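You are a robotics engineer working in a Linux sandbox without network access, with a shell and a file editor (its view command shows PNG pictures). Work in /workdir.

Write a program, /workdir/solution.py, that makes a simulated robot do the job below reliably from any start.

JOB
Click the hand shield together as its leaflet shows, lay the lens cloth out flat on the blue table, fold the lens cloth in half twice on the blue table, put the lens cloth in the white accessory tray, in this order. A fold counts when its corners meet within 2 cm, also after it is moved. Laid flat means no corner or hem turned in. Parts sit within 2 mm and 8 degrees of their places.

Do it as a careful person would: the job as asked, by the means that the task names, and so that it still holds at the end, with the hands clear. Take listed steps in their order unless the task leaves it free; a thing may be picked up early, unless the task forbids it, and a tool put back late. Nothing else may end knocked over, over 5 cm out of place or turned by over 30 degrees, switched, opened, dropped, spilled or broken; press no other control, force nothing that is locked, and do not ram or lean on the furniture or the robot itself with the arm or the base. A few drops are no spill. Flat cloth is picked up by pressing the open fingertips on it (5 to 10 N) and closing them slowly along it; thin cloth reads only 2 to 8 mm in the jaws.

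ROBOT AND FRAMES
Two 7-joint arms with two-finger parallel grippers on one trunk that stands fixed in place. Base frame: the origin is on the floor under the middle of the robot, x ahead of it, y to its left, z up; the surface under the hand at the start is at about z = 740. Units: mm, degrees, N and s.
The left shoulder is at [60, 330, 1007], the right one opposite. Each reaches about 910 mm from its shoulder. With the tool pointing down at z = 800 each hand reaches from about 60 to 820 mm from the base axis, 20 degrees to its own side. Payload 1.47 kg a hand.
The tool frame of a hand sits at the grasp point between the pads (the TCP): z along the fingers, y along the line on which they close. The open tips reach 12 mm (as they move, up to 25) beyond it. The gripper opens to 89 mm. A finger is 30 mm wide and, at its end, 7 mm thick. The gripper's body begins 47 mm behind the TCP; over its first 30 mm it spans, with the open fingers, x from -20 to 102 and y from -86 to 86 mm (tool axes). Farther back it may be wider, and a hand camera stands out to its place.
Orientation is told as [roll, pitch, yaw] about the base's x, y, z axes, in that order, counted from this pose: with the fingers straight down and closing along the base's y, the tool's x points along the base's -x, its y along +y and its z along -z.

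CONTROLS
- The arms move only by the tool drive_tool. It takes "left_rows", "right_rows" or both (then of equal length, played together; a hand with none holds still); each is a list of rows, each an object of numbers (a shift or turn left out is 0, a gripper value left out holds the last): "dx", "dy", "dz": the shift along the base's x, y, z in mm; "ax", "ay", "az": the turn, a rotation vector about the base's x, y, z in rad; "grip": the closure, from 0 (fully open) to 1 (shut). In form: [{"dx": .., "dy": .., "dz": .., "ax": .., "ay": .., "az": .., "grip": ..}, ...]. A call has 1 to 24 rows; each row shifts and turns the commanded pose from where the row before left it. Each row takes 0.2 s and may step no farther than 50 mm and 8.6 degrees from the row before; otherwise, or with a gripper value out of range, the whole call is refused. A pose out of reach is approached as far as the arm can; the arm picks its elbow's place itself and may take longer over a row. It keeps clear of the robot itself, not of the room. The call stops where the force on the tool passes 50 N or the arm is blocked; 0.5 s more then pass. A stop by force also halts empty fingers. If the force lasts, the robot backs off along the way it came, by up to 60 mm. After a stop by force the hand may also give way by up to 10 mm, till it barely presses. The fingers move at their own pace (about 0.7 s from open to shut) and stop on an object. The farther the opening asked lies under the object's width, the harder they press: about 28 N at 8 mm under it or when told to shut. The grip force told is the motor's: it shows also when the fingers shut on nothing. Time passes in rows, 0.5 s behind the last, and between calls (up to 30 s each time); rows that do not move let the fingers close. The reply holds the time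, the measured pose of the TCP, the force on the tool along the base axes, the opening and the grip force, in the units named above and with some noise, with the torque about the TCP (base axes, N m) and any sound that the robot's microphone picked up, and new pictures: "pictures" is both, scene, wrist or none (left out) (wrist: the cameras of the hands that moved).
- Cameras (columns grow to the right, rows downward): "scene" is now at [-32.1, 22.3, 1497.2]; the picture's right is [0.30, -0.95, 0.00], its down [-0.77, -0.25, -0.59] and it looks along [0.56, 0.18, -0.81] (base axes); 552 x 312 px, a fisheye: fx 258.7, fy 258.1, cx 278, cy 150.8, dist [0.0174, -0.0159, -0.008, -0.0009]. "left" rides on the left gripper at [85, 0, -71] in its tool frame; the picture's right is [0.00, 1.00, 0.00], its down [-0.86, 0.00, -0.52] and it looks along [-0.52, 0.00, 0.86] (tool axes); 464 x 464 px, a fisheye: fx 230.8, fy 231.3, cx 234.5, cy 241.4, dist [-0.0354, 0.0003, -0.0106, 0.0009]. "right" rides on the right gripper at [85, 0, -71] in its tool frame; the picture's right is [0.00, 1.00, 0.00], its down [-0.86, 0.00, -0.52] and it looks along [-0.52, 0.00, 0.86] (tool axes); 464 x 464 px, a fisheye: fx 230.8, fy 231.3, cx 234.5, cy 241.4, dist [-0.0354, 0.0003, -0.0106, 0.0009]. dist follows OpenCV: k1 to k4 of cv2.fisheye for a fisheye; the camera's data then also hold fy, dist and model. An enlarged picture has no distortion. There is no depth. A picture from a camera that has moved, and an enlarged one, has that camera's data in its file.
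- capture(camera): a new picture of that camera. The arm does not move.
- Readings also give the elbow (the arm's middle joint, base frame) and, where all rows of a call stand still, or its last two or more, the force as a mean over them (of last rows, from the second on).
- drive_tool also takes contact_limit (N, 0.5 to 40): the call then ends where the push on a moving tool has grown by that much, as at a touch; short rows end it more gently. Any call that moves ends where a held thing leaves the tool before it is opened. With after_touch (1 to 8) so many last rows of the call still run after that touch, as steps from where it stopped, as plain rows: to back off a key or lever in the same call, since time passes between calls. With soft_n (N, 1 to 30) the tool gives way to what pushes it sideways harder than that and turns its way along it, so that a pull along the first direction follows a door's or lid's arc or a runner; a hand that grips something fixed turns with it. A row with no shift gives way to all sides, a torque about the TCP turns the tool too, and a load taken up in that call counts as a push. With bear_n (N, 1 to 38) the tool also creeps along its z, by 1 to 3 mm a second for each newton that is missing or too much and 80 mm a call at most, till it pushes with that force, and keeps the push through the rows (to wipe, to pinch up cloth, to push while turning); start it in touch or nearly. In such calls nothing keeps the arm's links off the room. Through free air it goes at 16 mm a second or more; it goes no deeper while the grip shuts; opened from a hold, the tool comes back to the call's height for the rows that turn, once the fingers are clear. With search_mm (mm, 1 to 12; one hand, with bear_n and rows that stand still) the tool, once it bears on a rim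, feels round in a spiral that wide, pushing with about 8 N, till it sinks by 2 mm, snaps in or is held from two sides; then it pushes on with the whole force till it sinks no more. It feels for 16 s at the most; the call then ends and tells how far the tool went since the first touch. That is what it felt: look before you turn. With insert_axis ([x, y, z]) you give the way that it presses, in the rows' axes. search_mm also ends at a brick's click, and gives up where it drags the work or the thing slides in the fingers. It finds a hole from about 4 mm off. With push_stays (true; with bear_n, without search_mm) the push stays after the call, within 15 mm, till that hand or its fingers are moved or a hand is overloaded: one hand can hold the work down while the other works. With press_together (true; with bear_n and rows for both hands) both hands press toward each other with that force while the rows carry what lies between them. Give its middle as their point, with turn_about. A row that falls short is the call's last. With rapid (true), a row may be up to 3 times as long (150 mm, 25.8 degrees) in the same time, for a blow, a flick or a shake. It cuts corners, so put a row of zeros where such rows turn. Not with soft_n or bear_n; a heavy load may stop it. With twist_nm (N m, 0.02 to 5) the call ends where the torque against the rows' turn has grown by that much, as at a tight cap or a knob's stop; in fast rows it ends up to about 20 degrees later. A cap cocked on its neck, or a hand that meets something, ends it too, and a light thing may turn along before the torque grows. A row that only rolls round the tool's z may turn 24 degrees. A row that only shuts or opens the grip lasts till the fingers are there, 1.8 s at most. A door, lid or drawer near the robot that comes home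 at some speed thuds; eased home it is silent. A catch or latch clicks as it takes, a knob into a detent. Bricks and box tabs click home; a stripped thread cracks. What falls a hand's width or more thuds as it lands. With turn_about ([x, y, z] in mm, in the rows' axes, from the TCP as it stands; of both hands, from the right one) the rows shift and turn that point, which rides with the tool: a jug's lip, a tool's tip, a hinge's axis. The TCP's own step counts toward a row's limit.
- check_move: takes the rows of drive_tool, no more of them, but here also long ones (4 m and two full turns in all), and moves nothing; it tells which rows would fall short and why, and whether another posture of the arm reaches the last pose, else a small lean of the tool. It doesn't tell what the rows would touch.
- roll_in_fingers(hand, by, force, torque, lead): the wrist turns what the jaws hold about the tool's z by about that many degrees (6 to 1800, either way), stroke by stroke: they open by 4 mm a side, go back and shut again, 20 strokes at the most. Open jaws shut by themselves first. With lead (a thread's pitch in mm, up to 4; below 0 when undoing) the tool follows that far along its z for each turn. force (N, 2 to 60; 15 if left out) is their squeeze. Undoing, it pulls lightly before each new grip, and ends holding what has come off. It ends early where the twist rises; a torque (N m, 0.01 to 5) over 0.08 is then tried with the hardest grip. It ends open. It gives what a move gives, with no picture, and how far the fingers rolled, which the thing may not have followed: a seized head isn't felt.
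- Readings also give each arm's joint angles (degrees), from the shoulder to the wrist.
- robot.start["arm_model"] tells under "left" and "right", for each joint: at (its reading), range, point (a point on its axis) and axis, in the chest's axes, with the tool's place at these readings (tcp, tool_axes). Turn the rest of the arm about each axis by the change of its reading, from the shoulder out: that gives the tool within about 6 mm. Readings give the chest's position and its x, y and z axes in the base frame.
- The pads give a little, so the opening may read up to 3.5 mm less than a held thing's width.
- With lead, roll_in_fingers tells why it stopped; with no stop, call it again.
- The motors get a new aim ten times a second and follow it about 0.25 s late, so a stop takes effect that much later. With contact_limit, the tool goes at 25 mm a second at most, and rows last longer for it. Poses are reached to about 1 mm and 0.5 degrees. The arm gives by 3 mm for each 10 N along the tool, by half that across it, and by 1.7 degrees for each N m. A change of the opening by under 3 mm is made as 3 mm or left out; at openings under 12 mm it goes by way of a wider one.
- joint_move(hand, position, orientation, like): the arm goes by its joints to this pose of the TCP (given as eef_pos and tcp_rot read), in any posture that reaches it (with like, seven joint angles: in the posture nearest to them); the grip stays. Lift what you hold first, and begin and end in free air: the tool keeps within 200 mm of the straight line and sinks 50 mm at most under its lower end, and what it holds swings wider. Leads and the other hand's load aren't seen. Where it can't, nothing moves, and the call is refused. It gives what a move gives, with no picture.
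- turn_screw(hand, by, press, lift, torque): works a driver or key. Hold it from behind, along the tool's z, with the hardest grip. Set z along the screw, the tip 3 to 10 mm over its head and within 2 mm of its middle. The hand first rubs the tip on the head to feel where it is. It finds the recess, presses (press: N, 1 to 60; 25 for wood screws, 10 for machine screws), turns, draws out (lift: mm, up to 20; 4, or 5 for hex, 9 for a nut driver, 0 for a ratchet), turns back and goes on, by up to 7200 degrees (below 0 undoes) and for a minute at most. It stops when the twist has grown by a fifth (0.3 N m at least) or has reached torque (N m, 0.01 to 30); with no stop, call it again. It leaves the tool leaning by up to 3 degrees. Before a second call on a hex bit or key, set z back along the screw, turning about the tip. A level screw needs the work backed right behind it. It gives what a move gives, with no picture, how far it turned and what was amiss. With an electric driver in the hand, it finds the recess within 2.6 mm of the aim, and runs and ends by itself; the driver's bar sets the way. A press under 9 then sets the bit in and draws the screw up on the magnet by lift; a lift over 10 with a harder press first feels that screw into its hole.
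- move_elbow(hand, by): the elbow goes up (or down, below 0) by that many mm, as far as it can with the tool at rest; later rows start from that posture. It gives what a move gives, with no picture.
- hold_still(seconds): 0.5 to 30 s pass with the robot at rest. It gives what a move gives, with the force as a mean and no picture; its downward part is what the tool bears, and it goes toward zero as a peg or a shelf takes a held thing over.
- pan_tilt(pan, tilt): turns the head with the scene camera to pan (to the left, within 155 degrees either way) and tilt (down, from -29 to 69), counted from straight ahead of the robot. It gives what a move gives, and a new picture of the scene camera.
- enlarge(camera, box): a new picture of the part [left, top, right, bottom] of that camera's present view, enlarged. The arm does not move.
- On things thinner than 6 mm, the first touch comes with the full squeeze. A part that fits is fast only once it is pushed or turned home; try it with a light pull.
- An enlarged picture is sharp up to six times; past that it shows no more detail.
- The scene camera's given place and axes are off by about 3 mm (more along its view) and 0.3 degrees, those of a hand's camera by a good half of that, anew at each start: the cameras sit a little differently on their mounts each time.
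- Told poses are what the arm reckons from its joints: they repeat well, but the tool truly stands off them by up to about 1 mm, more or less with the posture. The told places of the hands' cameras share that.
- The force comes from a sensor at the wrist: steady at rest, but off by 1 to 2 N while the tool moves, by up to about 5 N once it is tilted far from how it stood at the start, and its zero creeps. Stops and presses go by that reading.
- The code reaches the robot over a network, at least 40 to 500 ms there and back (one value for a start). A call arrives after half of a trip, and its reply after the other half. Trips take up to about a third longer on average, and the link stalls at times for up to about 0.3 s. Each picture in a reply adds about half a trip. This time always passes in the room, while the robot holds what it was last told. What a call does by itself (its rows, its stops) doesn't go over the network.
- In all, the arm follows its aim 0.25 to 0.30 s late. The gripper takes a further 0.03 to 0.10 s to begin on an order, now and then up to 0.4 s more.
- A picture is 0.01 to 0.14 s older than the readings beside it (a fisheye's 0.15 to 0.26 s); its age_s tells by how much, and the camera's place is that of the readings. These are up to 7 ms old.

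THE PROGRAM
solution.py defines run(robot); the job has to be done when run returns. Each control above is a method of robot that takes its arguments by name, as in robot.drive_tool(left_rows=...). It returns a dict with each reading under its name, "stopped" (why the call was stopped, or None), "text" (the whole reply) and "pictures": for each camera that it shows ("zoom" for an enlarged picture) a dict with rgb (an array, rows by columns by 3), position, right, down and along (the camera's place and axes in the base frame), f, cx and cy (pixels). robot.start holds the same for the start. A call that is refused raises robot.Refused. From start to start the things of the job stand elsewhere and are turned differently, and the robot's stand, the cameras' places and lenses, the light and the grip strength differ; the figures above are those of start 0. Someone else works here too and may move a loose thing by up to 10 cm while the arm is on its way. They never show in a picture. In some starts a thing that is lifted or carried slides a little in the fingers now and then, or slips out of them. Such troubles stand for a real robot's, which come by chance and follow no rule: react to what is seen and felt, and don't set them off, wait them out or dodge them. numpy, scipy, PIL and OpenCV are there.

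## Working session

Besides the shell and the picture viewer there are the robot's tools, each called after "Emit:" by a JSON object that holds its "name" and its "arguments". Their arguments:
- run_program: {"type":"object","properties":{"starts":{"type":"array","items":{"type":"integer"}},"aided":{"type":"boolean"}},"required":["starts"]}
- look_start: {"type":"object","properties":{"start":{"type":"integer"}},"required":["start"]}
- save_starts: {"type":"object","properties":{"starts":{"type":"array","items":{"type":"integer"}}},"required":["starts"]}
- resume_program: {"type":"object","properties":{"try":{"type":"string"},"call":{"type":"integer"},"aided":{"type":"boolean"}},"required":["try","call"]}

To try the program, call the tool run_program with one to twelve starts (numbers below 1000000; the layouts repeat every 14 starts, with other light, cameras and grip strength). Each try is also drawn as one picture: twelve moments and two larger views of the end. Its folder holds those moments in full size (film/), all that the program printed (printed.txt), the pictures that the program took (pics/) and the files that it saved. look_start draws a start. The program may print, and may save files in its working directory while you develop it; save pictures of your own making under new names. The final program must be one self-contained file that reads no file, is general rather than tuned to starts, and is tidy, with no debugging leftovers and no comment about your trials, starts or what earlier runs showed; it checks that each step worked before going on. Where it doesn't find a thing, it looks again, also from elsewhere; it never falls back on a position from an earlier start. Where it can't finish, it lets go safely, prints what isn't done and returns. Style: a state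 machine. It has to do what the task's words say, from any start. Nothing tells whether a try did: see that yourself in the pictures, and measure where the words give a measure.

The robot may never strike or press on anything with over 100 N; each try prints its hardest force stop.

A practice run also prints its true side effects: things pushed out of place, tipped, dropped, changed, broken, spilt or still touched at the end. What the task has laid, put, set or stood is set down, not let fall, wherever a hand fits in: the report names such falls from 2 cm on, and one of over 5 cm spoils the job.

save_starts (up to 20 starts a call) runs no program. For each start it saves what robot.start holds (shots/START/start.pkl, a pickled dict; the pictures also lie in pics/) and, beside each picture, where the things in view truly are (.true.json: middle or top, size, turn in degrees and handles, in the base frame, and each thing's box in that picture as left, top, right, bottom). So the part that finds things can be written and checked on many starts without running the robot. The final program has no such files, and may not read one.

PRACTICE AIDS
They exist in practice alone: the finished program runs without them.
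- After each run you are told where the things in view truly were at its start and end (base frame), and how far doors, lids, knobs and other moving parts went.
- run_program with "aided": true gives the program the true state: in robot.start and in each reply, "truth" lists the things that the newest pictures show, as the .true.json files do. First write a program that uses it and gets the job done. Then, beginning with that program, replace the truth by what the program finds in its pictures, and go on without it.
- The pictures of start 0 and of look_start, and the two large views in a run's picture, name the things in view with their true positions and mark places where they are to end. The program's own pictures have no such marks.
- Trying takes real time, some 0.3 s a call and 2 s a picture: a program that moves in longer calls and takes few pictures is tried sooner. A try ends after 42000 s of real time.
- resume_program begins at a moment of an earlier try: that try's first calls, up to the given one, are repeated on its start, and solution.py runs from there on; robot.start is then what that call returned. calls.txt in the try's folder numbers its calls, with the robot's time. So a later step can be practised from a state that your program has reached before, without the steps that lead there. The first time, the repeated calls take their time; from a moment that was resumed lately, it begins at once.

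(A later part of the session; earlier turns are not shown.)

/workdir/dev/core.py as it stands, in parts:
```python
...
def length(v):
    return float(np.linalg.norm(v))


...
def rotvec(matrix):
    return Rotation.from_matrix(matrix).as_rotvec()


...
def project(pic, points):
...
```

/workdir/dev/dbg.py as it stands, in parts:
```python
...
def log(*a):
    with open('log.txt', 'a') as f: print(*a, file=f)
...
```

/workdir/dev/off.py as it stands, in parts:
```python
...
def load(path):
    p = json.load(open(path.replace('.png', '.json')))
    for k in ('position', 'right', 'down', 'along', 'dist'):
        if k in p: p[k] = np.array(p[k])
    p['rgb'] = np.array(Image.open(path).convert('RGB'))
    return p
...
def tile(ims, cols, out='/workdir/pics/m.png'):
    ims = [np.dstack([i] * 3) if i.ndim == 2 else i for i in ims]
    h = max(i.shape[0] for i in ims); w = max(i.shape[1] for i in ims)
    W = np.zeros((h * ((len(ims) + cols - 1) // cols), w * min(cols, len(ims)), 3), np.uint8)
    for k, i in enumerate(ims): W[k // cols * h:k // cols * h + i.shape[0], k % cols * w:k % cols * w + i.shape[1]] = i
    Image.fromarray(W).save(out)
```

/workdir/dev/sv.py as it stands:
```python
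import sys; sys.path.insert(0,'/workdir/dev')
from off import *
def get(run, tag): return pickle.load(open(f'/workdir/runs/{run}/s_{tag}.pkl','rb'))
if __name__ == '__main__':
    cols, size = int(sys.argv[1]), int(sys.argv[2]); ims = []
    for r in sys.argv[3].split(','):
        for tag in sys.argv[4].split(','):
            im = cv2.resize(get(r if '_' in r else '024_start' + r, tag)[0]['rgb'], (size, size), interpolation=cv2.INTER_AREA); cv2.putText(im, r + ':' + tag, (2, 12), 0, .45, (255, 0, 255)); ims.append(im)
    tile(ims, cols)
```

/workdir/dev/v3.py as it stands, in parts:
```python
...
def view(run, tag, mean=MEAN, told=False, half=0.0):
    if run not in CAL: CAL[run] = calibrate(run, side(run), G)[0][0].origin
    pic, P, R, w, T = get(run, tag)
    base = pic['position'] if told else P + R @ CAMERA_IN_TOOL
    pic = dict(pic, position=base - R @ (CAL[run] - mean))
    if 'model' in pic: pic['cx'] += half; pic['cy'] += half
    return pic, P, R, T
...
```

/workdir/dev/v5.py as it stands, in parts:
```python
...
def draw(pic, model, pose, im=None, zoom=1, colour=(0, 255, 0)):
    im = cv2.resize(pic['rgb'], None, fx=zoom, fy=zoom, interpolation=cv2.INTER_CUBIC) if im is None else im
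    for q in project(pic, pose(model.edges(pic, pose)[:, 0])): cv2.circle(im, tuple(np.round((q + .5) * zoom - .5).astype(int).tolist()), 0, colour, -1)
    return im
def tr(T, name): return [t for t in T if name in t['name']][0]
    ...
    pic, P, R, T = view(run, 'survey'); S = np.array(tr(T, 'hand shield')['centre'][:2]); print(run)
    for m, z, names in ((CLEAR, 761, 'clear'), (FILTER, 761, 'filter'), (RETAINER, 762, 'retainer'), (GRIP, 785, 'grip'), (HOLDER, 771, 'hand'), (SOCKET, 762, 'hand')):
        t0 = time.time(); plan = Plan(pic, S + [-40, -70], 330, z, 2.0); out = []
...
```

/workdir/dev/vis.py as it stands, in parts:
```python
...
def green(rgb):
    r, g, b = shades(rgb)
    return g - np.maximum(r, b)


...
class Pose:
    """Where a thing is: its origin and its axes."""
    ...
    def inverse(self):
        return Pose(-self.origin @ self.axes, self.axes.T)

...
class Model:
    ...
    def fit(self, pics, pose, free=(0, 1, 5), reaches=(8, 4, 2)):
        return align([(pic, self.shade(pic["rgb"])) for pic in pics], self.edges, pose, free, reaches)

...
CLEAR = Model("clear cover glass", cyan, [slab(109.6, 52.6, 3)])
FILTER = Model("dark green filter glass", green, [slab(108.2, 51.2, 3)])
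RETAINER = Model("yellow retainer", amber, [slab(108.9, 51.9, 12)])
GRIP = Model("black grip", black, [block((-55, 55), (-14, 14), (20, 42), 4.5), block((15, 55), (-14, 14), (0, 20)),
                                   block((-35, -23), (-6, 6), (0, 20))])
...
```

View /workdir/pics/m.png

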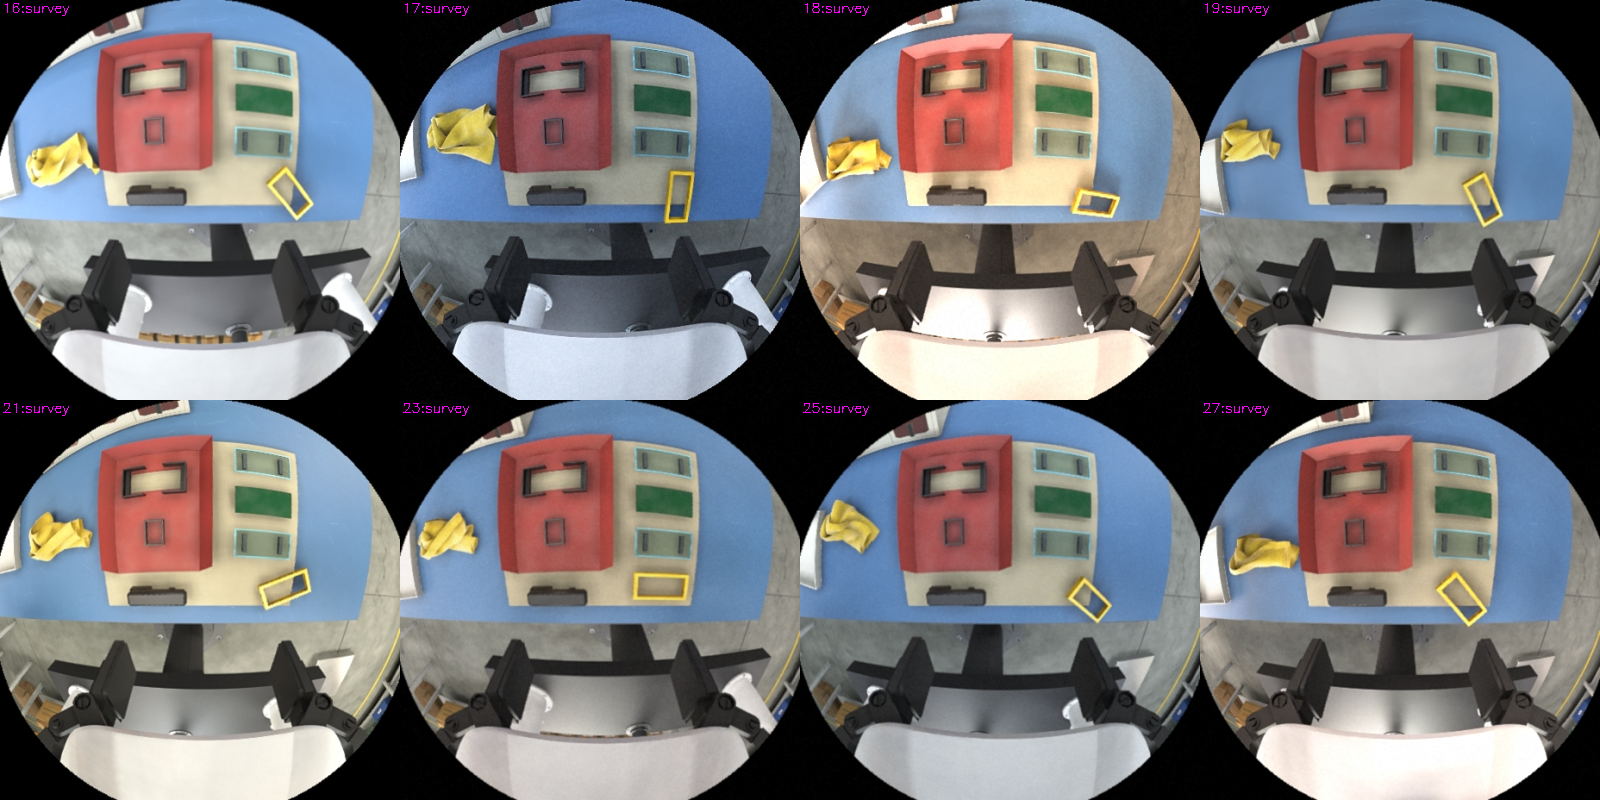

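```bash
cd /workdir/dev; cat > v6.py <<'E'
from v5 import *
for run in RUNS:
    pic, P, R, T = view(run, 'survey'); F = np.array(tr(T, 'filter')['centre']); S = np.array(tr(T, 'hand shield')['centre'])
    out = []
    for nm, p in (('filter', F), ('clear', F + [80, 0, 0]), ('board', F + [0, 66, -10]), ('table', F + [0, -130, -20]), ('shell', S + [-10, 50, -10]), ('body', None)):
        u, v = np.round(project(pic, p)).astype(int) if p is not None else (232, 430)
        out.append(f"{nm} {np.round(pic['rgb'][v-2:v+3, u-2:u+3].reshape(-1, 3).mean(0)).astype(int)}")
    print(run[4:], *out)
E
python3 v6.py; python3 sv.py 6 300 16,17,18,19 held0,held1,held3,held4,after3p,after4p
```

```text
start16 filter [ 54 111  75] clear [159 176 155] board [194 185 161] table [118 165 220] shell [217 118 115] body [235 240 244]
start17 filter [36 80 59] clear [113 134 128] board [144 146 136] table [ 82 123 179] shell [155  86  92] body [207 220 237]
start18 filter [ 64 113  69] clear [171 169 133] board [224 192 152] table [130 164 198] shell [244 112  97] body [254 253 236]
start19 filter [45 91 61] clear [127 140 121] board [161 153 130] table [ 99 139 184] shell [175  89  85] body [210 209 208]
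start21 filter [ 55 107  67] clear [165 176 145] board [202 189 152] table [135 171 207] shell [211 107  96] body [249 246 233]
start23 filter [47 92 60] clear [138 148 126] board [167 157 131] table [100 138 179] shell [183  92  86] body [211 205 203]
start25 filter [43 88 62] clear [132 152 135] board [164 161 142] table [103 143 192] shell [169  87  87] body [198 205 209]
start27 filter [47 92 62] clear [132 141 119] board [165 152 126] table [100 137 183] shell [175  86  80] body [255 255 251]
```

View /workdir/pics/m.png

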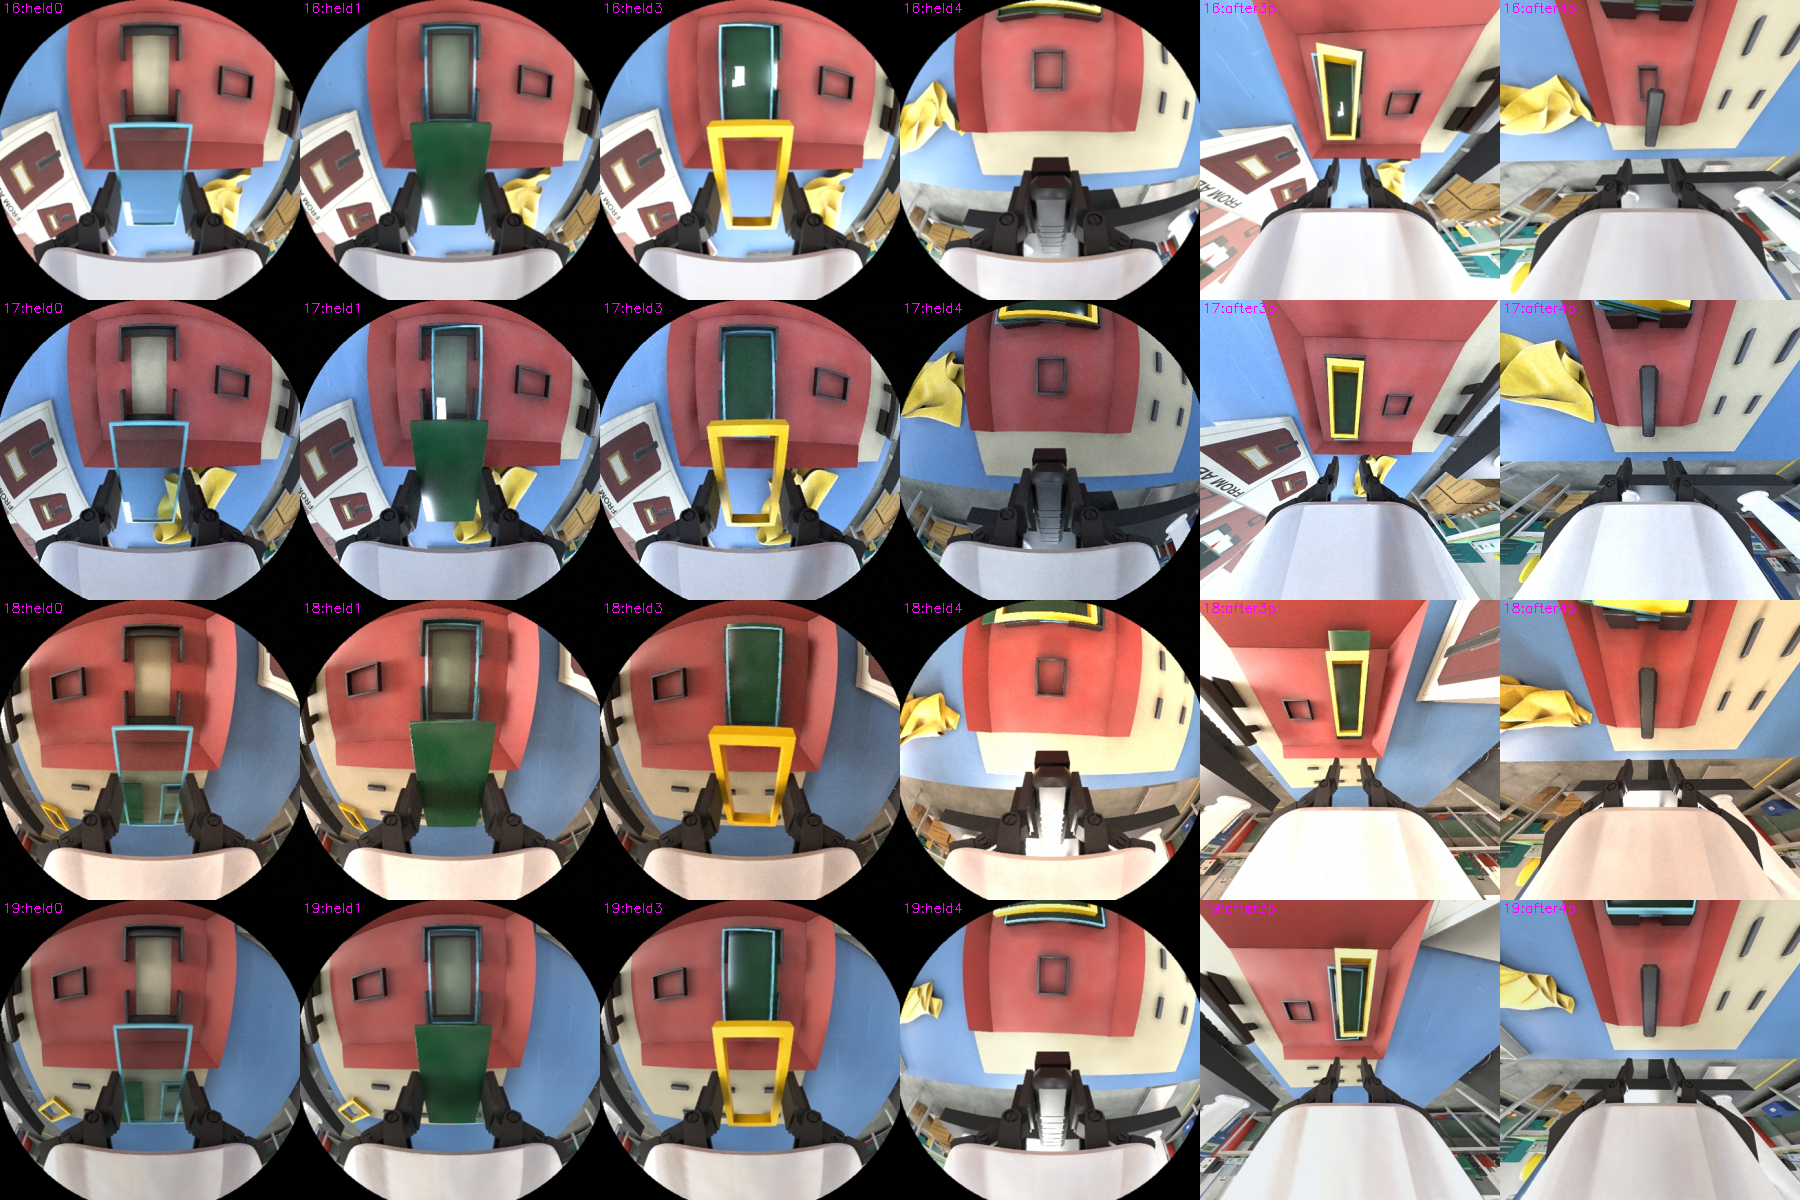

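```bash
cd /workdir/dev; python3 - <<'E'
s = open('vis.py').read()
s = s.replace('''    return g - np.maximum(r, b)
''', '''    return np.maximum(80 * np.log((g + 10) / (r + 10)) - 1.5 * np.maximum(b - g, 0), 0)
''')
open('vis.py','w').write(s)
s = open('v5.py').read().replace("GRIP, 785", "GRIP, 792"); open('v5.py','w').write(s)
E
python3 v5.py | grep -E "start|dark|black"
cat > v7.py <<'E'
from v5 import *
ims = []
for k, (m, z, name, dx) in enumerate(((CLEAR, 21, 'cover', 0), (FILTER, 21, 'filter', 0), (CLEAR, 21, 'cover', 0), (RETAINER, 26, 'retainer', 0), (GRIP, 47, 'grip', -34))):
    for run in RUNS:
        pic, P, R, T = view(run, 'held%d' % k)
        t = min((t for t in T if name in t['name']), key=lambda t: length(P - t['centre']), default=None)
        if t is None: continue
        hand = Pose(P, R); guess = hand @ Pose([dx, 0, z], np.diag([1., -1, -1]))
        out = []
        for free in ((0,), (0, 1, 5), (0, 2, 4), (0, 1, 2, 4, 5)):
            p, share = m.fit([pic], guess, free, (8, 4, 2)); c = p([0, 0, m.size[2] / 2]); rel = guess.inverse() @ p
            out.append(f"{np.round(R.T @ (c - t['centre']), 1)} {np.round(np.degrees(rotvec(rel.axes)), 1)} f{share:.2f}")
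        print(k, run[-2:], np.round(R.T @ (t['centre'] - P), 1), t['tilt'], '|', ' | '.join(out))
        if run[-2:] in ('16', '17', '18'): ims.append(draw(pic, m, p, zoom=2)[320:760, 280:660])
tile(ims, 5)
E
python3 v7.py
```

```text
024_start16
   dark gre [ 0.1 -1.3] y92 s24 f0.48 | [79.4  0.3] y90 s10 f1.00 | [-79.2   0.9] y90 s10 f0.68 0.28s
   black gr [-0.1  0.9] y90 s26 f0.98 | [223.5  -2.1] y91 s18 f0.49 | [ 203.5 -219.2] y2 s16 f0.44 0.39s
024_start17
   dark gre [ 1.9 -1. ] y90 s26 f0.50 | [-82.3   3.4] y90 s7 f0.67 | [77.9  3.8] y90 s7 f0.46 0.30s
   black gr [0.3 0.8] y90 s25 f0.99 | [224.3  -2. ] y90 s17 f0.45 | [  14.  -228.5] y-2 s17 f0.50 0.48s
024_start18
   dark gre [ 0.6 -1.3] y92 s21 f0.47 | [80.8 -0.1] y90 s7 f0.97 | [-79.4   0.8] y90 s6 f0.93 0.25s
   black gr [1.4 1.6] y90 s27 f0.95 | [249.7  -2.1] y89 s17 f0.61 | [ 206.4 -219.6] y-179 s17 f0.49 0.42s
024_start19
   dark gre [ 2.6 -1.8] y90 s24 f0.49 | [80.4 -0. ] y90 s10 f0.67 | [-78.6   0.2] y89 s9 f0.97 0.34s
   black gr [1.4 1.2] y90 s27 f0.99 | [   4.7 -227.2] y31 s17 f0.38 | [ 205.  -220.2] y1 s16 f0.46 0.47s
024_start21
   dark gre [ 1.4 -1.5] y90 s24 f0.48 | [-79.9   0.2] y90 s10 f1.00 | [79.7  0.3] y90 s8 f0.99 0.25s
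   black gr [0.  0.5] y91 s27 f0.97 | [  65.  -247.2] y26 s19 f0.48 | [224.9  -1.8] y90 s17 f0.47 0.42s
024_start23
   dark gre [ 0.4 -1.2] y92 s23 f0.51 | [-80.2   0.3] y90 s10 f0.92 | [80.3  0.5] y90 s10 f1.00 0.24s
   black gr [-0.8  1.1] y90 s26 f0.99 | [224.2  -1.4] y91 s17 f0.43 | [ 204.3 -219.4] y2 s16 f0.45 0.47s
024_start25
   dark gre [ 0.4 -1.4] y90 s23 f0.48 | [-80.6   1.3] y91 s9 f0.56 | [76.5 -2.1] y90 s7 f0.69 0.29s
   black gr [-1.  1.] y90 s27 f0.98 | [223.2  -1.9] y91 s16 f0.46 | [ 202.8 -219.2] y2 s16 f0.44 0.37s
024_start27
   dark gre [ 0.6 -1. ] y92 s23 f0.48 | [80.   0.7] y90 s10 f1.00 | [-79.8   0.7] y90 s10 f1.00 0.20s
   black gr [-0.1  1.2] y90 s26 f0.97 | [   4.5 -181.2] y44 s18 f0.42 | [ 204.5 -219. ] y2 s16 f0.48 0.36s
0 16 [-0.8 -0.3 19.1] 0 | [-0.9  0.3  0.4] [0. 0. 0.] f0.54 | [-0.9 -0.3  0.4] [-0. -0. -0.] f0.57 | [-1.6  0.3  1.7] [-0.  1. -0.] f0.63 | [-1.3 -0.1  1.1] [-0.   0.6 -0.1] f0.70
0 17 [-0.4  0.5 19.2] 0 | [-0.5 -0.5  0.3] [0. 0. 0.] f0.44 | [-0.6 -1.2  0.3] [ 0.  -0.  -0.1] f0.70 | [-1.4 -0.5  2. ] [0.  1.2 0. ] f0.56 | [-0.9 -1.1  1. ] [ 0.   0.5 -0.1] f0.73
0 18 [-0.3  0.4 19.6] 0 | [-1.6 -0.4 -0.1] [0. 0. 0.] f0.78 | [-1.5 -0.9 -0.1] [-0.   0.  -0.4] f0.88 | [-1.8 -0.4  0.4] [-0.   0.6  0. ] f0.74 | [-1.8 -0.9  0.3] [-0.   0.5 -0.5] f0.88
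0 19 [ 0.2 -0.2 19.6] 0 | [-2.1  0.2 -0.1] [0. 0. 0.] f0.85 | [-2.1 -0.1 -0.1] [-0.  -0.  -0.3] f0.90 | [-2.3  0.2  0.3] [0.  0.5 0. ] f0.88 | [-2.3 -0.1  0.3] [-0.   0.5 -0.3] f0.93
0 21 [-0.6 -0.1 18.2] 0 | [-1.6  0.1  1.3] [0. 0. 0.] f0.68 | [-1.6 -0.2  1.3] [-0.  -0.  -0.1] f0.73 | [-2.1  0.1  1.9] [ 0.   1.2 -0. ] f0.82 | [-1.9 -0.2  1.5] [ 0.   0.9 -0.1] f0.90
0 23 [-0.   0.8 19.4] 0 | [-1.1 -0.8  0.1] [0. 0. 0.] f0.64 | [-1.1 -1.   0.1] [-0.  -0.  -0.1] f0.67 | [-1.3 -0.8  0.1] [-0.   0.8  0. ] f0.70 | [-1.1 -1.2 -0.4] [-0.   0.6 -0.3] f0.72
0 25 [-0.4  0.5 19.4] 0 | [-1.  -0.5  0.1] [0. 0. 0.] f0.83 | [-1.  -0.6  0.1] [ 0.   0.  -0.1] f0.86 | [-1.4 -0.5  0.7] [-0.   0.6  0. ] f0.90 | [-1.3 -0.5  0.6] [-0.   0.5 -0.2] f0.90
0 27 [-0.4 -0.1 19.4] 0 | [-1.4  0.1  0.1] [0. 0. 0.] f0.71 | [-1.4 -0.5  0.1] [-0.  0.  0.] f0.75 | [-2.2  0.1  1.8] [-0.   0.8  0. ] f0.85 | [-2.  -0.3  1.3] [-0.   0.5 -0.1] f0.92
1 16 [ 0.4 -0.  19.5] 0 | [-0.2  0.  -0. ] [0. 0. 0.] f0.38 | [-0.2 -0.3 -0. ] [-0.  0. -1.] f0.57 | [-1.4  0.   2.4] [-0.   1.8 -0. ] f0.54 | [-1.1 -0.4  1.8] [ 0.   1.4 -0.2] f0.71
1 17 [ 1.2 -0.1 20.4] 1 | [-1.   0.1 -0.9] [0. 0. 0.] f0.33 | [-0.9 -0.6 -0.9] [-0.  -0.  -1.1] f0.49 | [-2.1  0.1  2.2] [-0.   0.6 -0. ] f0.53 | [-1.7 -0.5  1.3] [ 0.   0.  -0.3] f0.75
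1 18 [ 5.1  0.6 13.4] 0 | [-3.9 -0.6  6.1] [0. 0. 0.] f0.14 | [-3.8  0.   6.1] [-0.  -0.  -0.5] f0.38 | [-2.7 -0.6  2.1] [ 0.   0.3 -0. ] f0.69 | [-2.7 -1.   2.2] [-0.   0.3 -0.3] f0.84
1 19 [-0.8  0.1 19.5] 0 | [ 0.1 -0.1 -0. ] [0. 0. 0.] f0.35 | [ 0.1 -0.9 -0. ] [-0.   0.  -0.1] f0.46 | [-3.  -0.1  3.1] [-0.  -0.2 -0. ] f0.82 | [-3.  -0.2  3. ] [-0.  -0.2 -0.2] f0.90
1 21 [ 0.2  0.  19.9] 0 | [-0.1 -0.  -0.4] [0. 0. 0.] f0.30 | [-0.  -0.3 -0.4] [ 0.  -0.  -1.5] f0.41 | [-3.8 -0.   3.1] [-0.  -0.4 -0. ] f0.75 | [-3.4 -0.4  3.2] [-0.   0.1 -0.1] f0.84
1 23 [ 0.3  0.1 19.1] 0 | [ 0.4 -0.1  0.4] [0. 0. 0.] f0.48 | [ 0.3 -0.4  0.4] [-0. -0. -1.] f0.56 | [-0.3 -0.1  1.5] [0.  1.1 0. ] f0.59 | [-0.3 -0.5  1.6] [ 0.   1.1 -0.6] f0.66
1 25 [ 0.3  0.3 19.7] 0 | [-1.  -0.3 -0.2] [0. 0. 0.] f0.43 | [-0.8 -0.9 -0.2] [ 0.  -0.   0.1] f0.57 | [-1.8 -0.3  2.1] [0. 2. 0.] f0.83 | [-3.2 -0.3  2.2] [-0.   1.2 -0.3] f0.90
1 27 [-0.1 -0.1 19.9] 0 | [-2.1  0.1 -0.4] [0. 0. 0.] f0.36 | [-2.   0.6 -0.4] [ 0.   0.  -0.4] f0.45 | [-3.5  0.1  3.1] [-0.   0.4  0. ] f0.78 | [-3.5 -0.2  3.2] [-0.   0.5 -0. ] f0.88
2 16 [ 1.1  0.3 19. ] 0 | [-1.4 -0.3  0.5] [0. 0. 0.] f0.46 | [-1.4 -0.9  0.5] [-0. -0.  0.] f0.48 | [-1.3 -0.3  2.7] [-0.  -2.5  0. ] f0.66 | [-1.5 -0.6  3. ] [ 0.  -2.3  0.1] f0.74
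2 17 [ 1.6 -0.3 18.5] 0 | [-1.   0.3  1. ] [0. 0. 0.] f0.60 | [-1.  -0.4  1. ] [ 0.   0.  -0.2] f0.74 | [-1.5  0.3  1.9] [-0.   1.1 -0. ] f0.45 | [-1.  -0.4  0.8] [ 0.   0.4 -0.3] f0.72
2 18 [-1.1  0.5 19.2] 1 | [-0.9 -0.5  0.3] [0. 0. 0.] f0.70 | [-0.9 -0.7  0.3] [-0.   0.  -0.4] f0.82 | [-1.1 -0.5  0.4] [ 0.   0.8 -0. ] f0.78 | [-1.1 -0.7  0.4] [-0.   0.7 -0.4] f0.90
2 19 [ 0.4 -0.  18.5] 0 | [-1.9  0.   1. ] [0. 0. 0.] f0.90 | [-1.9 -0.1  1. ] [ 0.  -0.  -0.3] f0.93 | [-2.1  0.   1.3] [-0.   0.1  0. ] f0.96 | [-2.1 -0.1  1.3] [-0.   0.1 -0.3] f0.98
2 21 [ 1.  -0.8 18. ] 0 | [-1.9  0.8  1.5] [0. 0. 0.] f0.89 | [-1.9  0.7  1.5] [ 0.  -0.   0.1] f0.93 | [-2.2  0.8  2. ] [-0.   0.1 -0. ] f0.98 | [-2.1  0.7  1.8] [ 0.  -0.   0.1] f0.98
2 23 [-0.1  0.4 19.8] 0 | [-1.2 -0.4 -0.3] [0. 0. 0.] f0.60 | [-1.1 -0.5 -0.3] [-0.   0.  -0.4] f0.56 | [-1.5 -0.4 -0. ] [-0.  1. -0.] f0.65 | [-1.3 -0.6 -0.4] [ 0.   0.8 -0.5] f0.66
2 25 [ 0.4  0.7 19.3] 0 | [-1.4 -0.7  0.2] [0. 0. 0.] f0.74 | [-1.4 -0.7  0.2] [ 0.  -0.   0.1] f0.70 | [-2.  -0.7  1.3] [-0.   0.9  0. ] f0.89 | [-1.9 -0.5  1.1] [-0.   0.6 -0.1] f0.90
2 27 [-0.5 -0.2 18.9] 0 | [-1.3  0.2  0.6] [0. 0. 0.] f0.71 | [-1.3 -0.2  0.6] [ 0.  0. -0.] f0.88 | [-1.8  0.2  1.5] [-0.   0.9 -0. ] f0.75 | [-1.5 -0.1  1. ] [-0.   0.5 -0. ] f0.93
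3 16 [ 0.2 -0.2 18.9] 0 | [-1.   0.2  1.1] [0. 0. 0.] f0.71 | [-1.1 -0.2  1.1] [-0.  -0.   0.3] f0.98 | [-1.2  0.2  1.4] [-0.  1. -0.] f0.86 | [-0.9 -0.2  0.6] [0.  0.2 0.3] f0.96
3 17 [-1.  -0.  20.1] 0 | [ 0.2  0.  -0.1] [0. 0. 0.] f0.41 | [ 0.1 -0.4 -0.1] [0.  0.  0.6] f0.76 | [-0.6  0.   1.3] [0.  2.3 0. ] f0.67 | [ 0.1 -0.4 -0.4] [0.  0.6 0.7] f0.84
3 18 [-1.3  0.7 20. ] 7 | [-2.1 -0.7  0. ] [0. 0. 0.] f0.21 | [-2.5 -1.   0. ] [ 0.   0.  -1.9] f0.49 | [-1.3 -0.7  0.6] [ 0.  -5.6  0. ] f0.80 | [-1.3 -0.8  0.5] [-0.  -5.6  0. ] f0.77
3 19 [ 0.3 -0.1 20.6] 0 | [-0.8  0.1 -0.6] [0. 0. 0.] f0.71 | [-0.7 -0.  -0.6] [0.  0.  0.1] f0.78 | [-1.2  0.1  0.4] [-0.   0.5  0. ] f0.83 | [-1.2 -0.2  0.2] [-0.   0.3 -0.1] f0.91
3 21 [-0.2  0.1 19.8] 0 | [-0.9 -0.1  0.2] [0. 0. 0.] f0.90 | [-0.8 -0.2  0.2] [0.  0.  0.1] f0.90 | [-0.9 -0.1  0.3] [-0.   0.7 -0. ] f0.89 | [-0.9 -0.2  0.2] [0.  0.6 0.1] f0.87
3 23 [-0.   0.2 20. ] 0 | [-0.3 -0.2  0. ] [0. 0. 0.] f0.75 | [-0.3 -0.3  0. ] [-0.  -0.  -0.1] f0.76 | [-0.2 -0.2 -0.7] [0.  0.3 0. ] f0.77 | [-0.2 -0.2 -0.7] [-0.   0.3 -0. ] f0.76
3 25 [-0.3 -0.1 20.6] 9 | [-2.8  0.1 -0.6] [0. 0. 0.] f0.21 | [-2.6  0.4 -0.6] [ 0.  -0.   3.1] f0.41 | [-1.3  0.1 -1.7] [ 0. -5. -0.] f0.54 | [-1.3  0.7 -1.8] [-0.  -5.2  1.2] f0.74
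3 27 [-0.5  0.3 19.8] 0 | [-1.2 -0.3  0.2] [0. 0. 0.] f0.90 | [-1.2 -0.5  0.2] [ 0.   0.  -0.1] f0.89 | [-1.3 -0.3  0.5] [-0.   0.6 -0. ] f0.90 | [-1.3 -0.5  0.5] [-0.   0.5 -0.1] f0.89
4 16 [-35.8  -0.1  15.9] 1 | [ 2.2  0.1 10.1] [0. 0. 0.] f0.19 | [ 2.1  0.1 10.1] [ 0.  -0.   0.4] f0.21 | [-1.8  0.1  5.3] [ 0.  -8.5  0. ] f0.44 | [-2.2 -0.3  5.7] [-0.  -8.2  0.3] f0.58
4 17 [-34.7  -0.9  27.3] 0 | [-0.5  0.9 -1.3] [0. 0. 0.] f0.46 | [-0.5  0.7 -1.3] [-0.  0.  0.] f0.50 | [-1.7  0.9  1.6] [ 0.  -1.7 -0. ] f0.55 | [-2.1  0.9  2.1] [ 0.  -1.3  0.4] f0.63
4 18 [-34.5  -0.2  26.4] 0 | [-0.7  0.2 -0.4] [0. 0. 0.] f0.40 | [-0.6 -0.5 -0.4] [ 0.  -0.  -0.5] f0.46 | [-1.6  0.2  1.9] [-0.  -1.4  0. ] f0.46 | [  5.1  -3.1 -12.1] [-0.1 13.6 -3.5] f0.38
4 19 [-33.9   0.1  22.1] 0 | [-3.4 -0.1  3.9] [0. 0. 0.] f0.30 | [-3.4 -0.8  3.9] [ 0.   0.  -1.4] f0.46 | [-0.9 -0.1  0.6] [ 0.  -2.6  0. ] f0.48 | [-1.4 -0.6  1.1] [-0.  -2.  -0.3] f0.52
4 21 [-34.3  -0.4  27.5] 0 | [-1.2  0.4 -1.5] [0. 0. 0.] f0.44 | [-1.1 -1.2 -1.5] [ 0.   0.  -1.5] f0.50 | [-2.9  0.4  2.2] [-0.  -1.9 -0. ] f0.41 | [-2.2 -0.7  1.2] [ 0.  -2.4 -1. ] f0.50
4 23 [-35.3  -0.1  24. ] 0 | [-3.2  0.1  2. ] [0. 0. 0.] f0.55 | [-3.2  0.3  2. ] [ 0.  -0.   0.4] f0.52 | [-2.4  0.1  1. ] [-0.  -1.4 -0. ] f0.59 | [-2.2  0.1  0.7] [-0.  -1.5  0.4] f0.63
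4 25 [-34.4   0.1  25.1] 0 | [-1.7 -0.1  0.9] [0. 0. 0.] f0.44 | [-1.6 -1.4  0.9] [ 0.   0.  -1.6] f0.45 | [-2.9 -0.1  5.1] [ 0.  -5.2 -0. ] f0.59 | [-3.  -0.5  5.2] [-0.  -5.  -0.7] f0.61
4 27 [-34.8   0.1  26.6] 0 | [-1.2 -0.1 -0.6] [0. 0. 0.] f0.49 | [-1.2 -0.2 -0.6] [ 0.  -0.   0.2] f0.54 | [-1.8 -0.1  0.4] [0.  0.4 0. ] f0.50 | [-1.8 -0.3  0.3] [-0.   0.4  0.2] f0.54
```

View /workdir/pics/m.png

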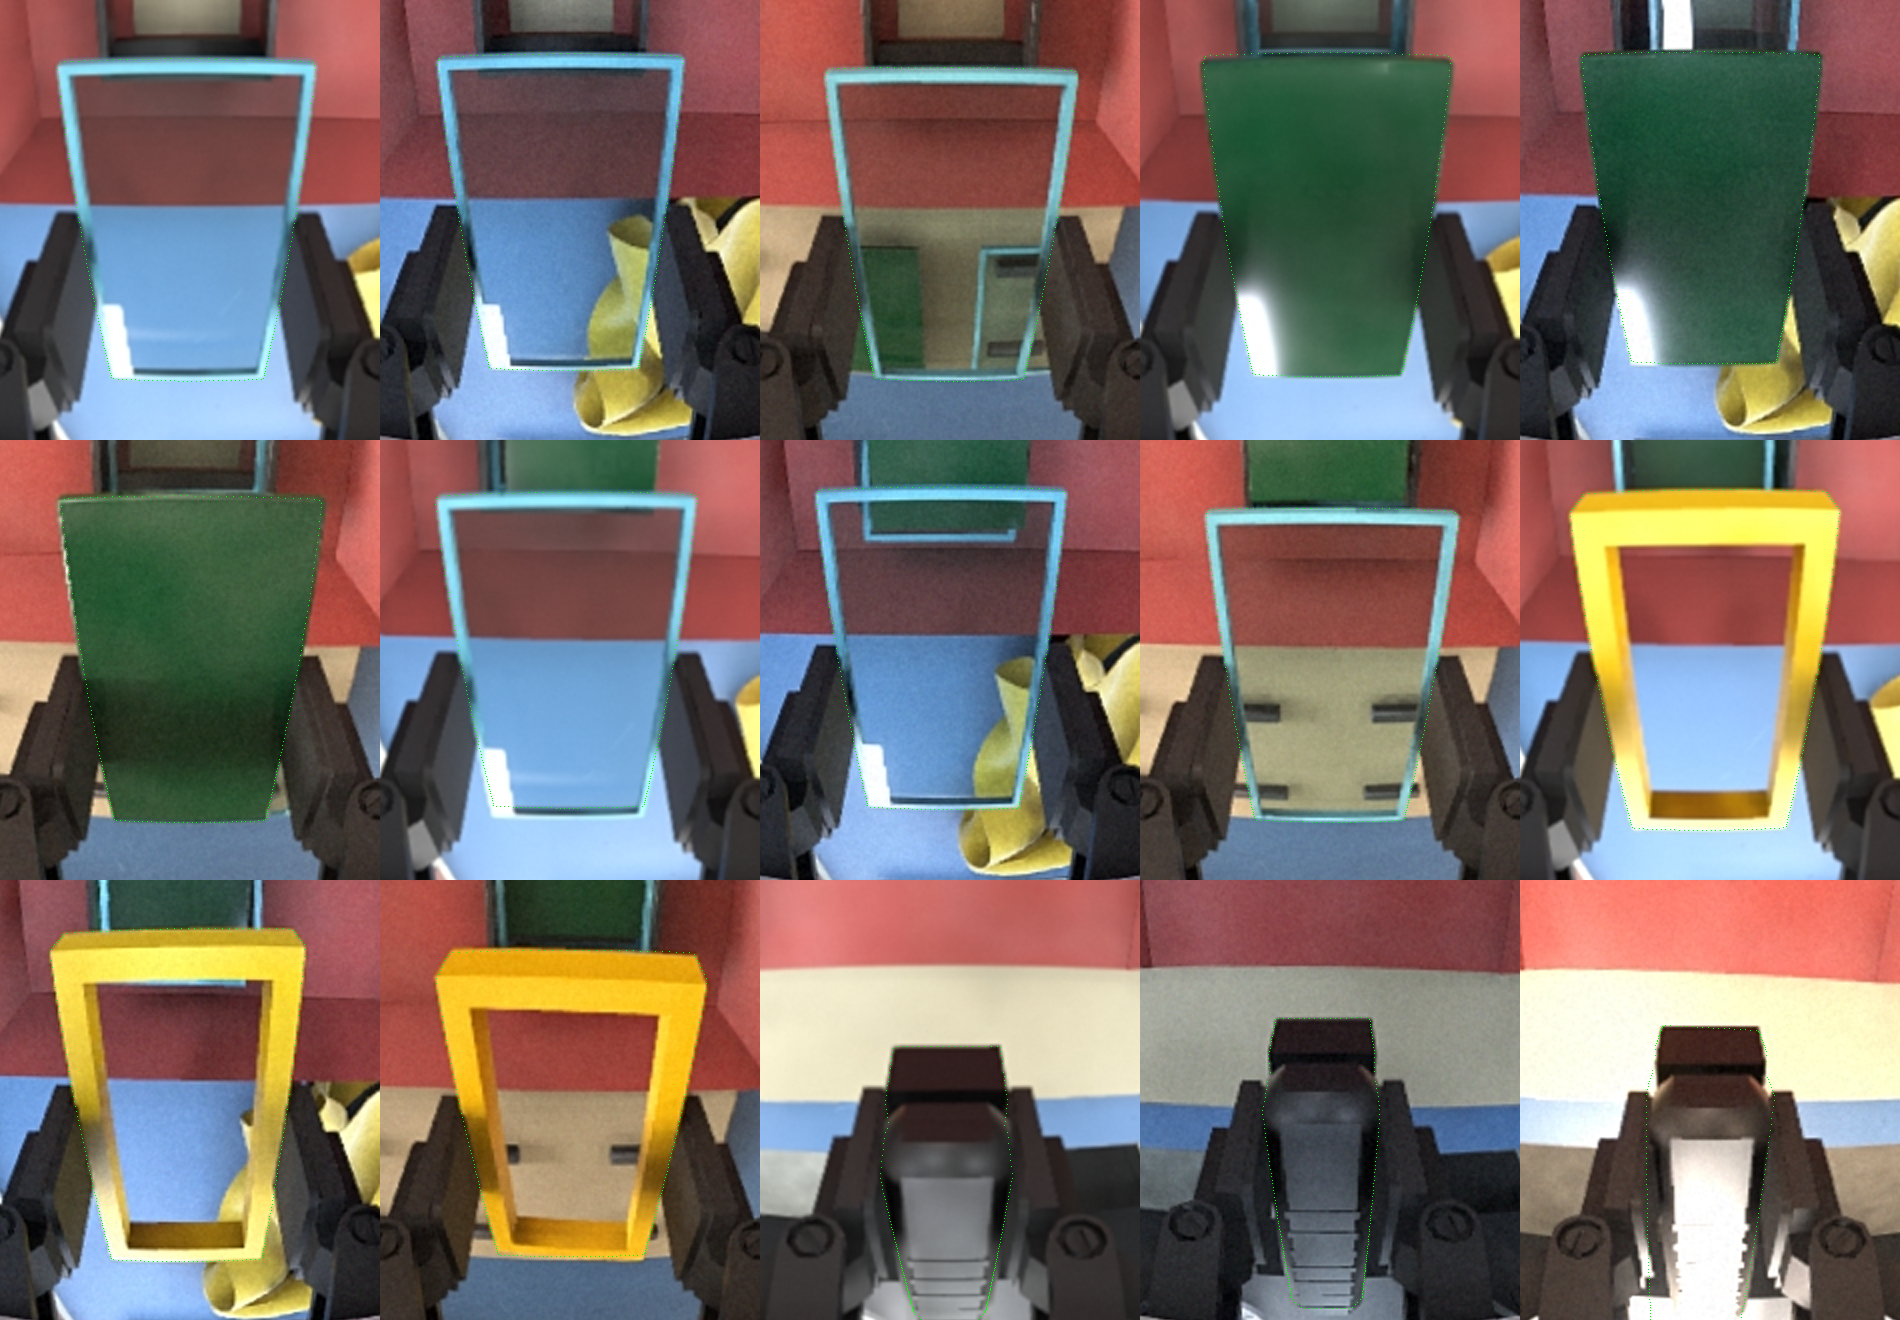

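```bash
cd /workdir; cat runs/*/log.txt | grep -E '^t[0-9]' | sed -E 's/^t[-0-9.]+//; s/ [lr] \[[^ ]*\] \[[^ ]*\] F\[[^ ]*\]( T\[[^ ]*\])? w[^ ]* J\[[^ ]*\]//g' | sed -E 's/[-0-9.]+/N/g' | cut -c1-150 | sort | uniq -c | sort -rn | head -40; python3 -c "
import pickle; s=pickle.load(open('shots/0/start.pkl','rb')); print(s['arm_model']['left']['range'], s['arm_model']['right']['range']); print([k for k in s])"; grep -h -B3 -A12 'retainer first stop' runs/024_start27/log.txt | cut -c1-260 | sed 's/ J\[[-0-9,]*\]//g'
```

```text
   3798   
    227   stops so far: N
    201   stops so far: N, the hardest at N N
    100   left joints allow a turn about the tool's z of: [N, N]
     91  stopped in row N (left hand): the force on the tool changed by as much 
     57   right joints allow a turn about the tool's z of: [N, N]
     54  stopped in row N (right hand): the force on the tool changed by as muc 
     27   hardest press of base, trunk or arm so far: N N | stops so far: N
     23  stopped in row N (left hand): the force on the tool changed by as much left joints allow a turn about the tool's z of: [N, N]
     23   right hand out of reach, approached as far as the arm can: row N (row N: the arm is stretched; short by N mm and N degrees)
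     21   right hand out of reach, approached as far as the arm can: row N (row N: joint N, N, N at its end (N is at the shoulder); short by N mm and N degree
     16  stopped in row N (right hand): the force on the tool changed by as muc right joints allow a turn about the tool's z of: [N, N]
     16  stopped in row N (right hand): it sank and bears again, or is held fro the right tool went since the first touch: [N, N, N]
     12   left hand out of reach, approached as far as the arm can: row N (row N: the arm would meet the other arm; short by N mm and N degrees) | stops so fa
     10   the left tool went since the first touch: [N, N, N]
      8  stopped in row N (right hand): the held thing left the tool; the comma 
      8  stopped in row N (left hand): the force on the tool changed by as much stops so far: N, the hardest at N N
      6  stopped in row N (left hand): the held thing left the tool; the comman 
      6   the right tool went since the first touch: [N, N, N]
      4  stopped in row N (left hand): the force on the tool passed its limit a stops so far: N, the hardest at N N
      4   right hand out of reach, approached as far as the arm can: row N (row N: the arm would meet the other arm; short by N mm and N degrees)
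      4   right hand out of reach, approached as far as the arm can: row N (row N: joint N, N at its end (N is at the shoulder); short by N mm and N degrees)
      4   heard: snap
      3  stopped in row N (left hand): the force on the tool changed by as much stops so far: N
      3   left hand out of reach, approached as far as the arm can: row N (row N: joint N, N at its end (N is at the shoulder); short by N mm and N degrees)
      2  stopped in row N (right hand): the force on the tool passed its limit  stops so far: N, the hardest at N N
      2  stopped in row N (right hand): the arm was blocked; the commanded pose the right forearm leant on something, up to N N | stops so far: N
      2  stopped in row N (right hand): the arm was blocked (hand on something the right wrist leant on something, up to N N | stops so far: N
      2  stopped in row N (left hand): the held thing left the tool; the comman left joints allow a turn about the tool's z of: [N, N]
      2  stopped in row N (left hand): the arm was blocked (arm near the other  stops so far: N
      2   right hand out of reach, approached as far as the arm can: row N (row N: the arm is stretched; short by N mm and N degrees) | hardest press of base,
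      2   left joints allow a turn about the tool's z of: [N, N] | stops so far: N, the hardest at N N
      2   left hand out of reach, approached as far as the arm can: row N (row N: the arm would meet the other arm; short by N mm and N degrees)
      2   left hand out of reach, approached as far as the arm can: row N (row N: joint N at its end (N is at the shoulder); short by N mm and N degrees)
      1  stopped in row N (right hand): the held thing left the tool; the comm 
      1  stopped in row N (right hand): the arm was blocked (forearm on somethi the right forearm leant on something, up to N N | stops so far: N
      1  stopped in row N (right hand): the arm was blocked (forearm on somethi the right forearm leant on something, up to N N | hardest press of base, trunk
      1  stopped in row N (left hand): the held thing left the tool; the comma 
      1  stopped in row N (left hand): the force on the tool passed its limit a left joints allow a turn about the tool's z of: [N, N] | stops so far: N, the 
      1  stopped in row N (left hand): the force on the tool changed by as much left joints allow a turn about the tool's z of: [N, N] | stops so far: N, the 
[[-175.0, 175.0], [-116.0, 118.0], [-175.0, 175.0], [-3.0, 181.0], [-175.0, 175.0], [-95.0, 178.0], [-175.0, 175.0]] [[-175.0, 175.0], [-116.0, 118.0], [-175.0, 175.0], [-3.0, 181.0], [-175.0, 175.0], [-95.0, 178.0], [-175.0, 175.0]]
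['stopped', 'text', 't', 'left_eef_pos', 'left_tcp_rot', 'left_wrist_force', 'left_torque', 'left_grip_width', 'left_grasp_force', 'left_joint angles', 'left_elbow', 'right_eef_pos', 'right_tcp_rot', 'right_wrist_force', 'right_torque', 'right_grip_width', 'right_grasp_force', 'right_joint angles', 'right_elbow', 'chest position', 'chest axes', 'head pan, tilt', 'pictures', 'arm_model']
t101.8 r [648.4,58.0,816.3] [-0.2,-0.2,-90.0] F[0.1,-0.1,0.1] T[0.0,0.02,0.01] w51.1/27.8  
t103.3 r [647.8,57.3,809.6] [-0.3,-0.2,-90.0] F[-0.1,-0.4,0.0] T[0.04,-0.01,0.0] w51.1/27.6  
t104.8 r [647.8,56.9,797.3] [-0.3,-0.3,-90.0] F[0.1,-0.4,0.0] T[0.02,0.0,0.01] w50.7/28.1 stopped in row 1 (right hand): the force on the tool changed by as muc 
retainer first stop 3.8 [ 0.3 -1.1]
t106.2 r [648.5,57.1,795.5] [-0.3,0.1,-90.1] F[-2.9,-3.2,10.7] T[0.08,0.3,-0.01] w50.7/27.5  
bear 10 2.0 [-2.9 -3.2 10.7]
t107.6 r [648.7,57.2,795.5] [-0.3,0.1,-90.1] F[-7.3,-6.1,19.8] T[-0.03,0.43,0.0] w50.7/27.7  
bear 20 2.0 [-7.3 -6.1 19.8]
t109.0 r [648.9,57.5,795.1] [-0.1,0.1,-90.0] F[-14.3,-10.9,30.9] T[-0.16,0.49,0.03] w50.7/28.2  
bear 30 1.6 [-14.3 -10.9  30.9]
t111.4 r [645.9,-26.0,826.5] [-0.1,0.1,-90.0] F[0.0,-0.3,0.3] T[0.03,0.0,0.01] w61.9/0.2  
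t112.9  
t-1.0  0.47 times; it has an f, cx and cy of its own
    yellow glass retainer [648.0, 56.0, 776.0] -90.0 0 [770.0, 782.0]
    hand shield [602.0, 56.0, 766.0] -90.0 0 [750.0, 782.0]
t114.1 r [648.6,56.6,835.7] [-0.1,-0.1,-90.1] F[0.0,-0.3,0.0] T[0.0,-0.01,0.0] w61.9/0.1  
```

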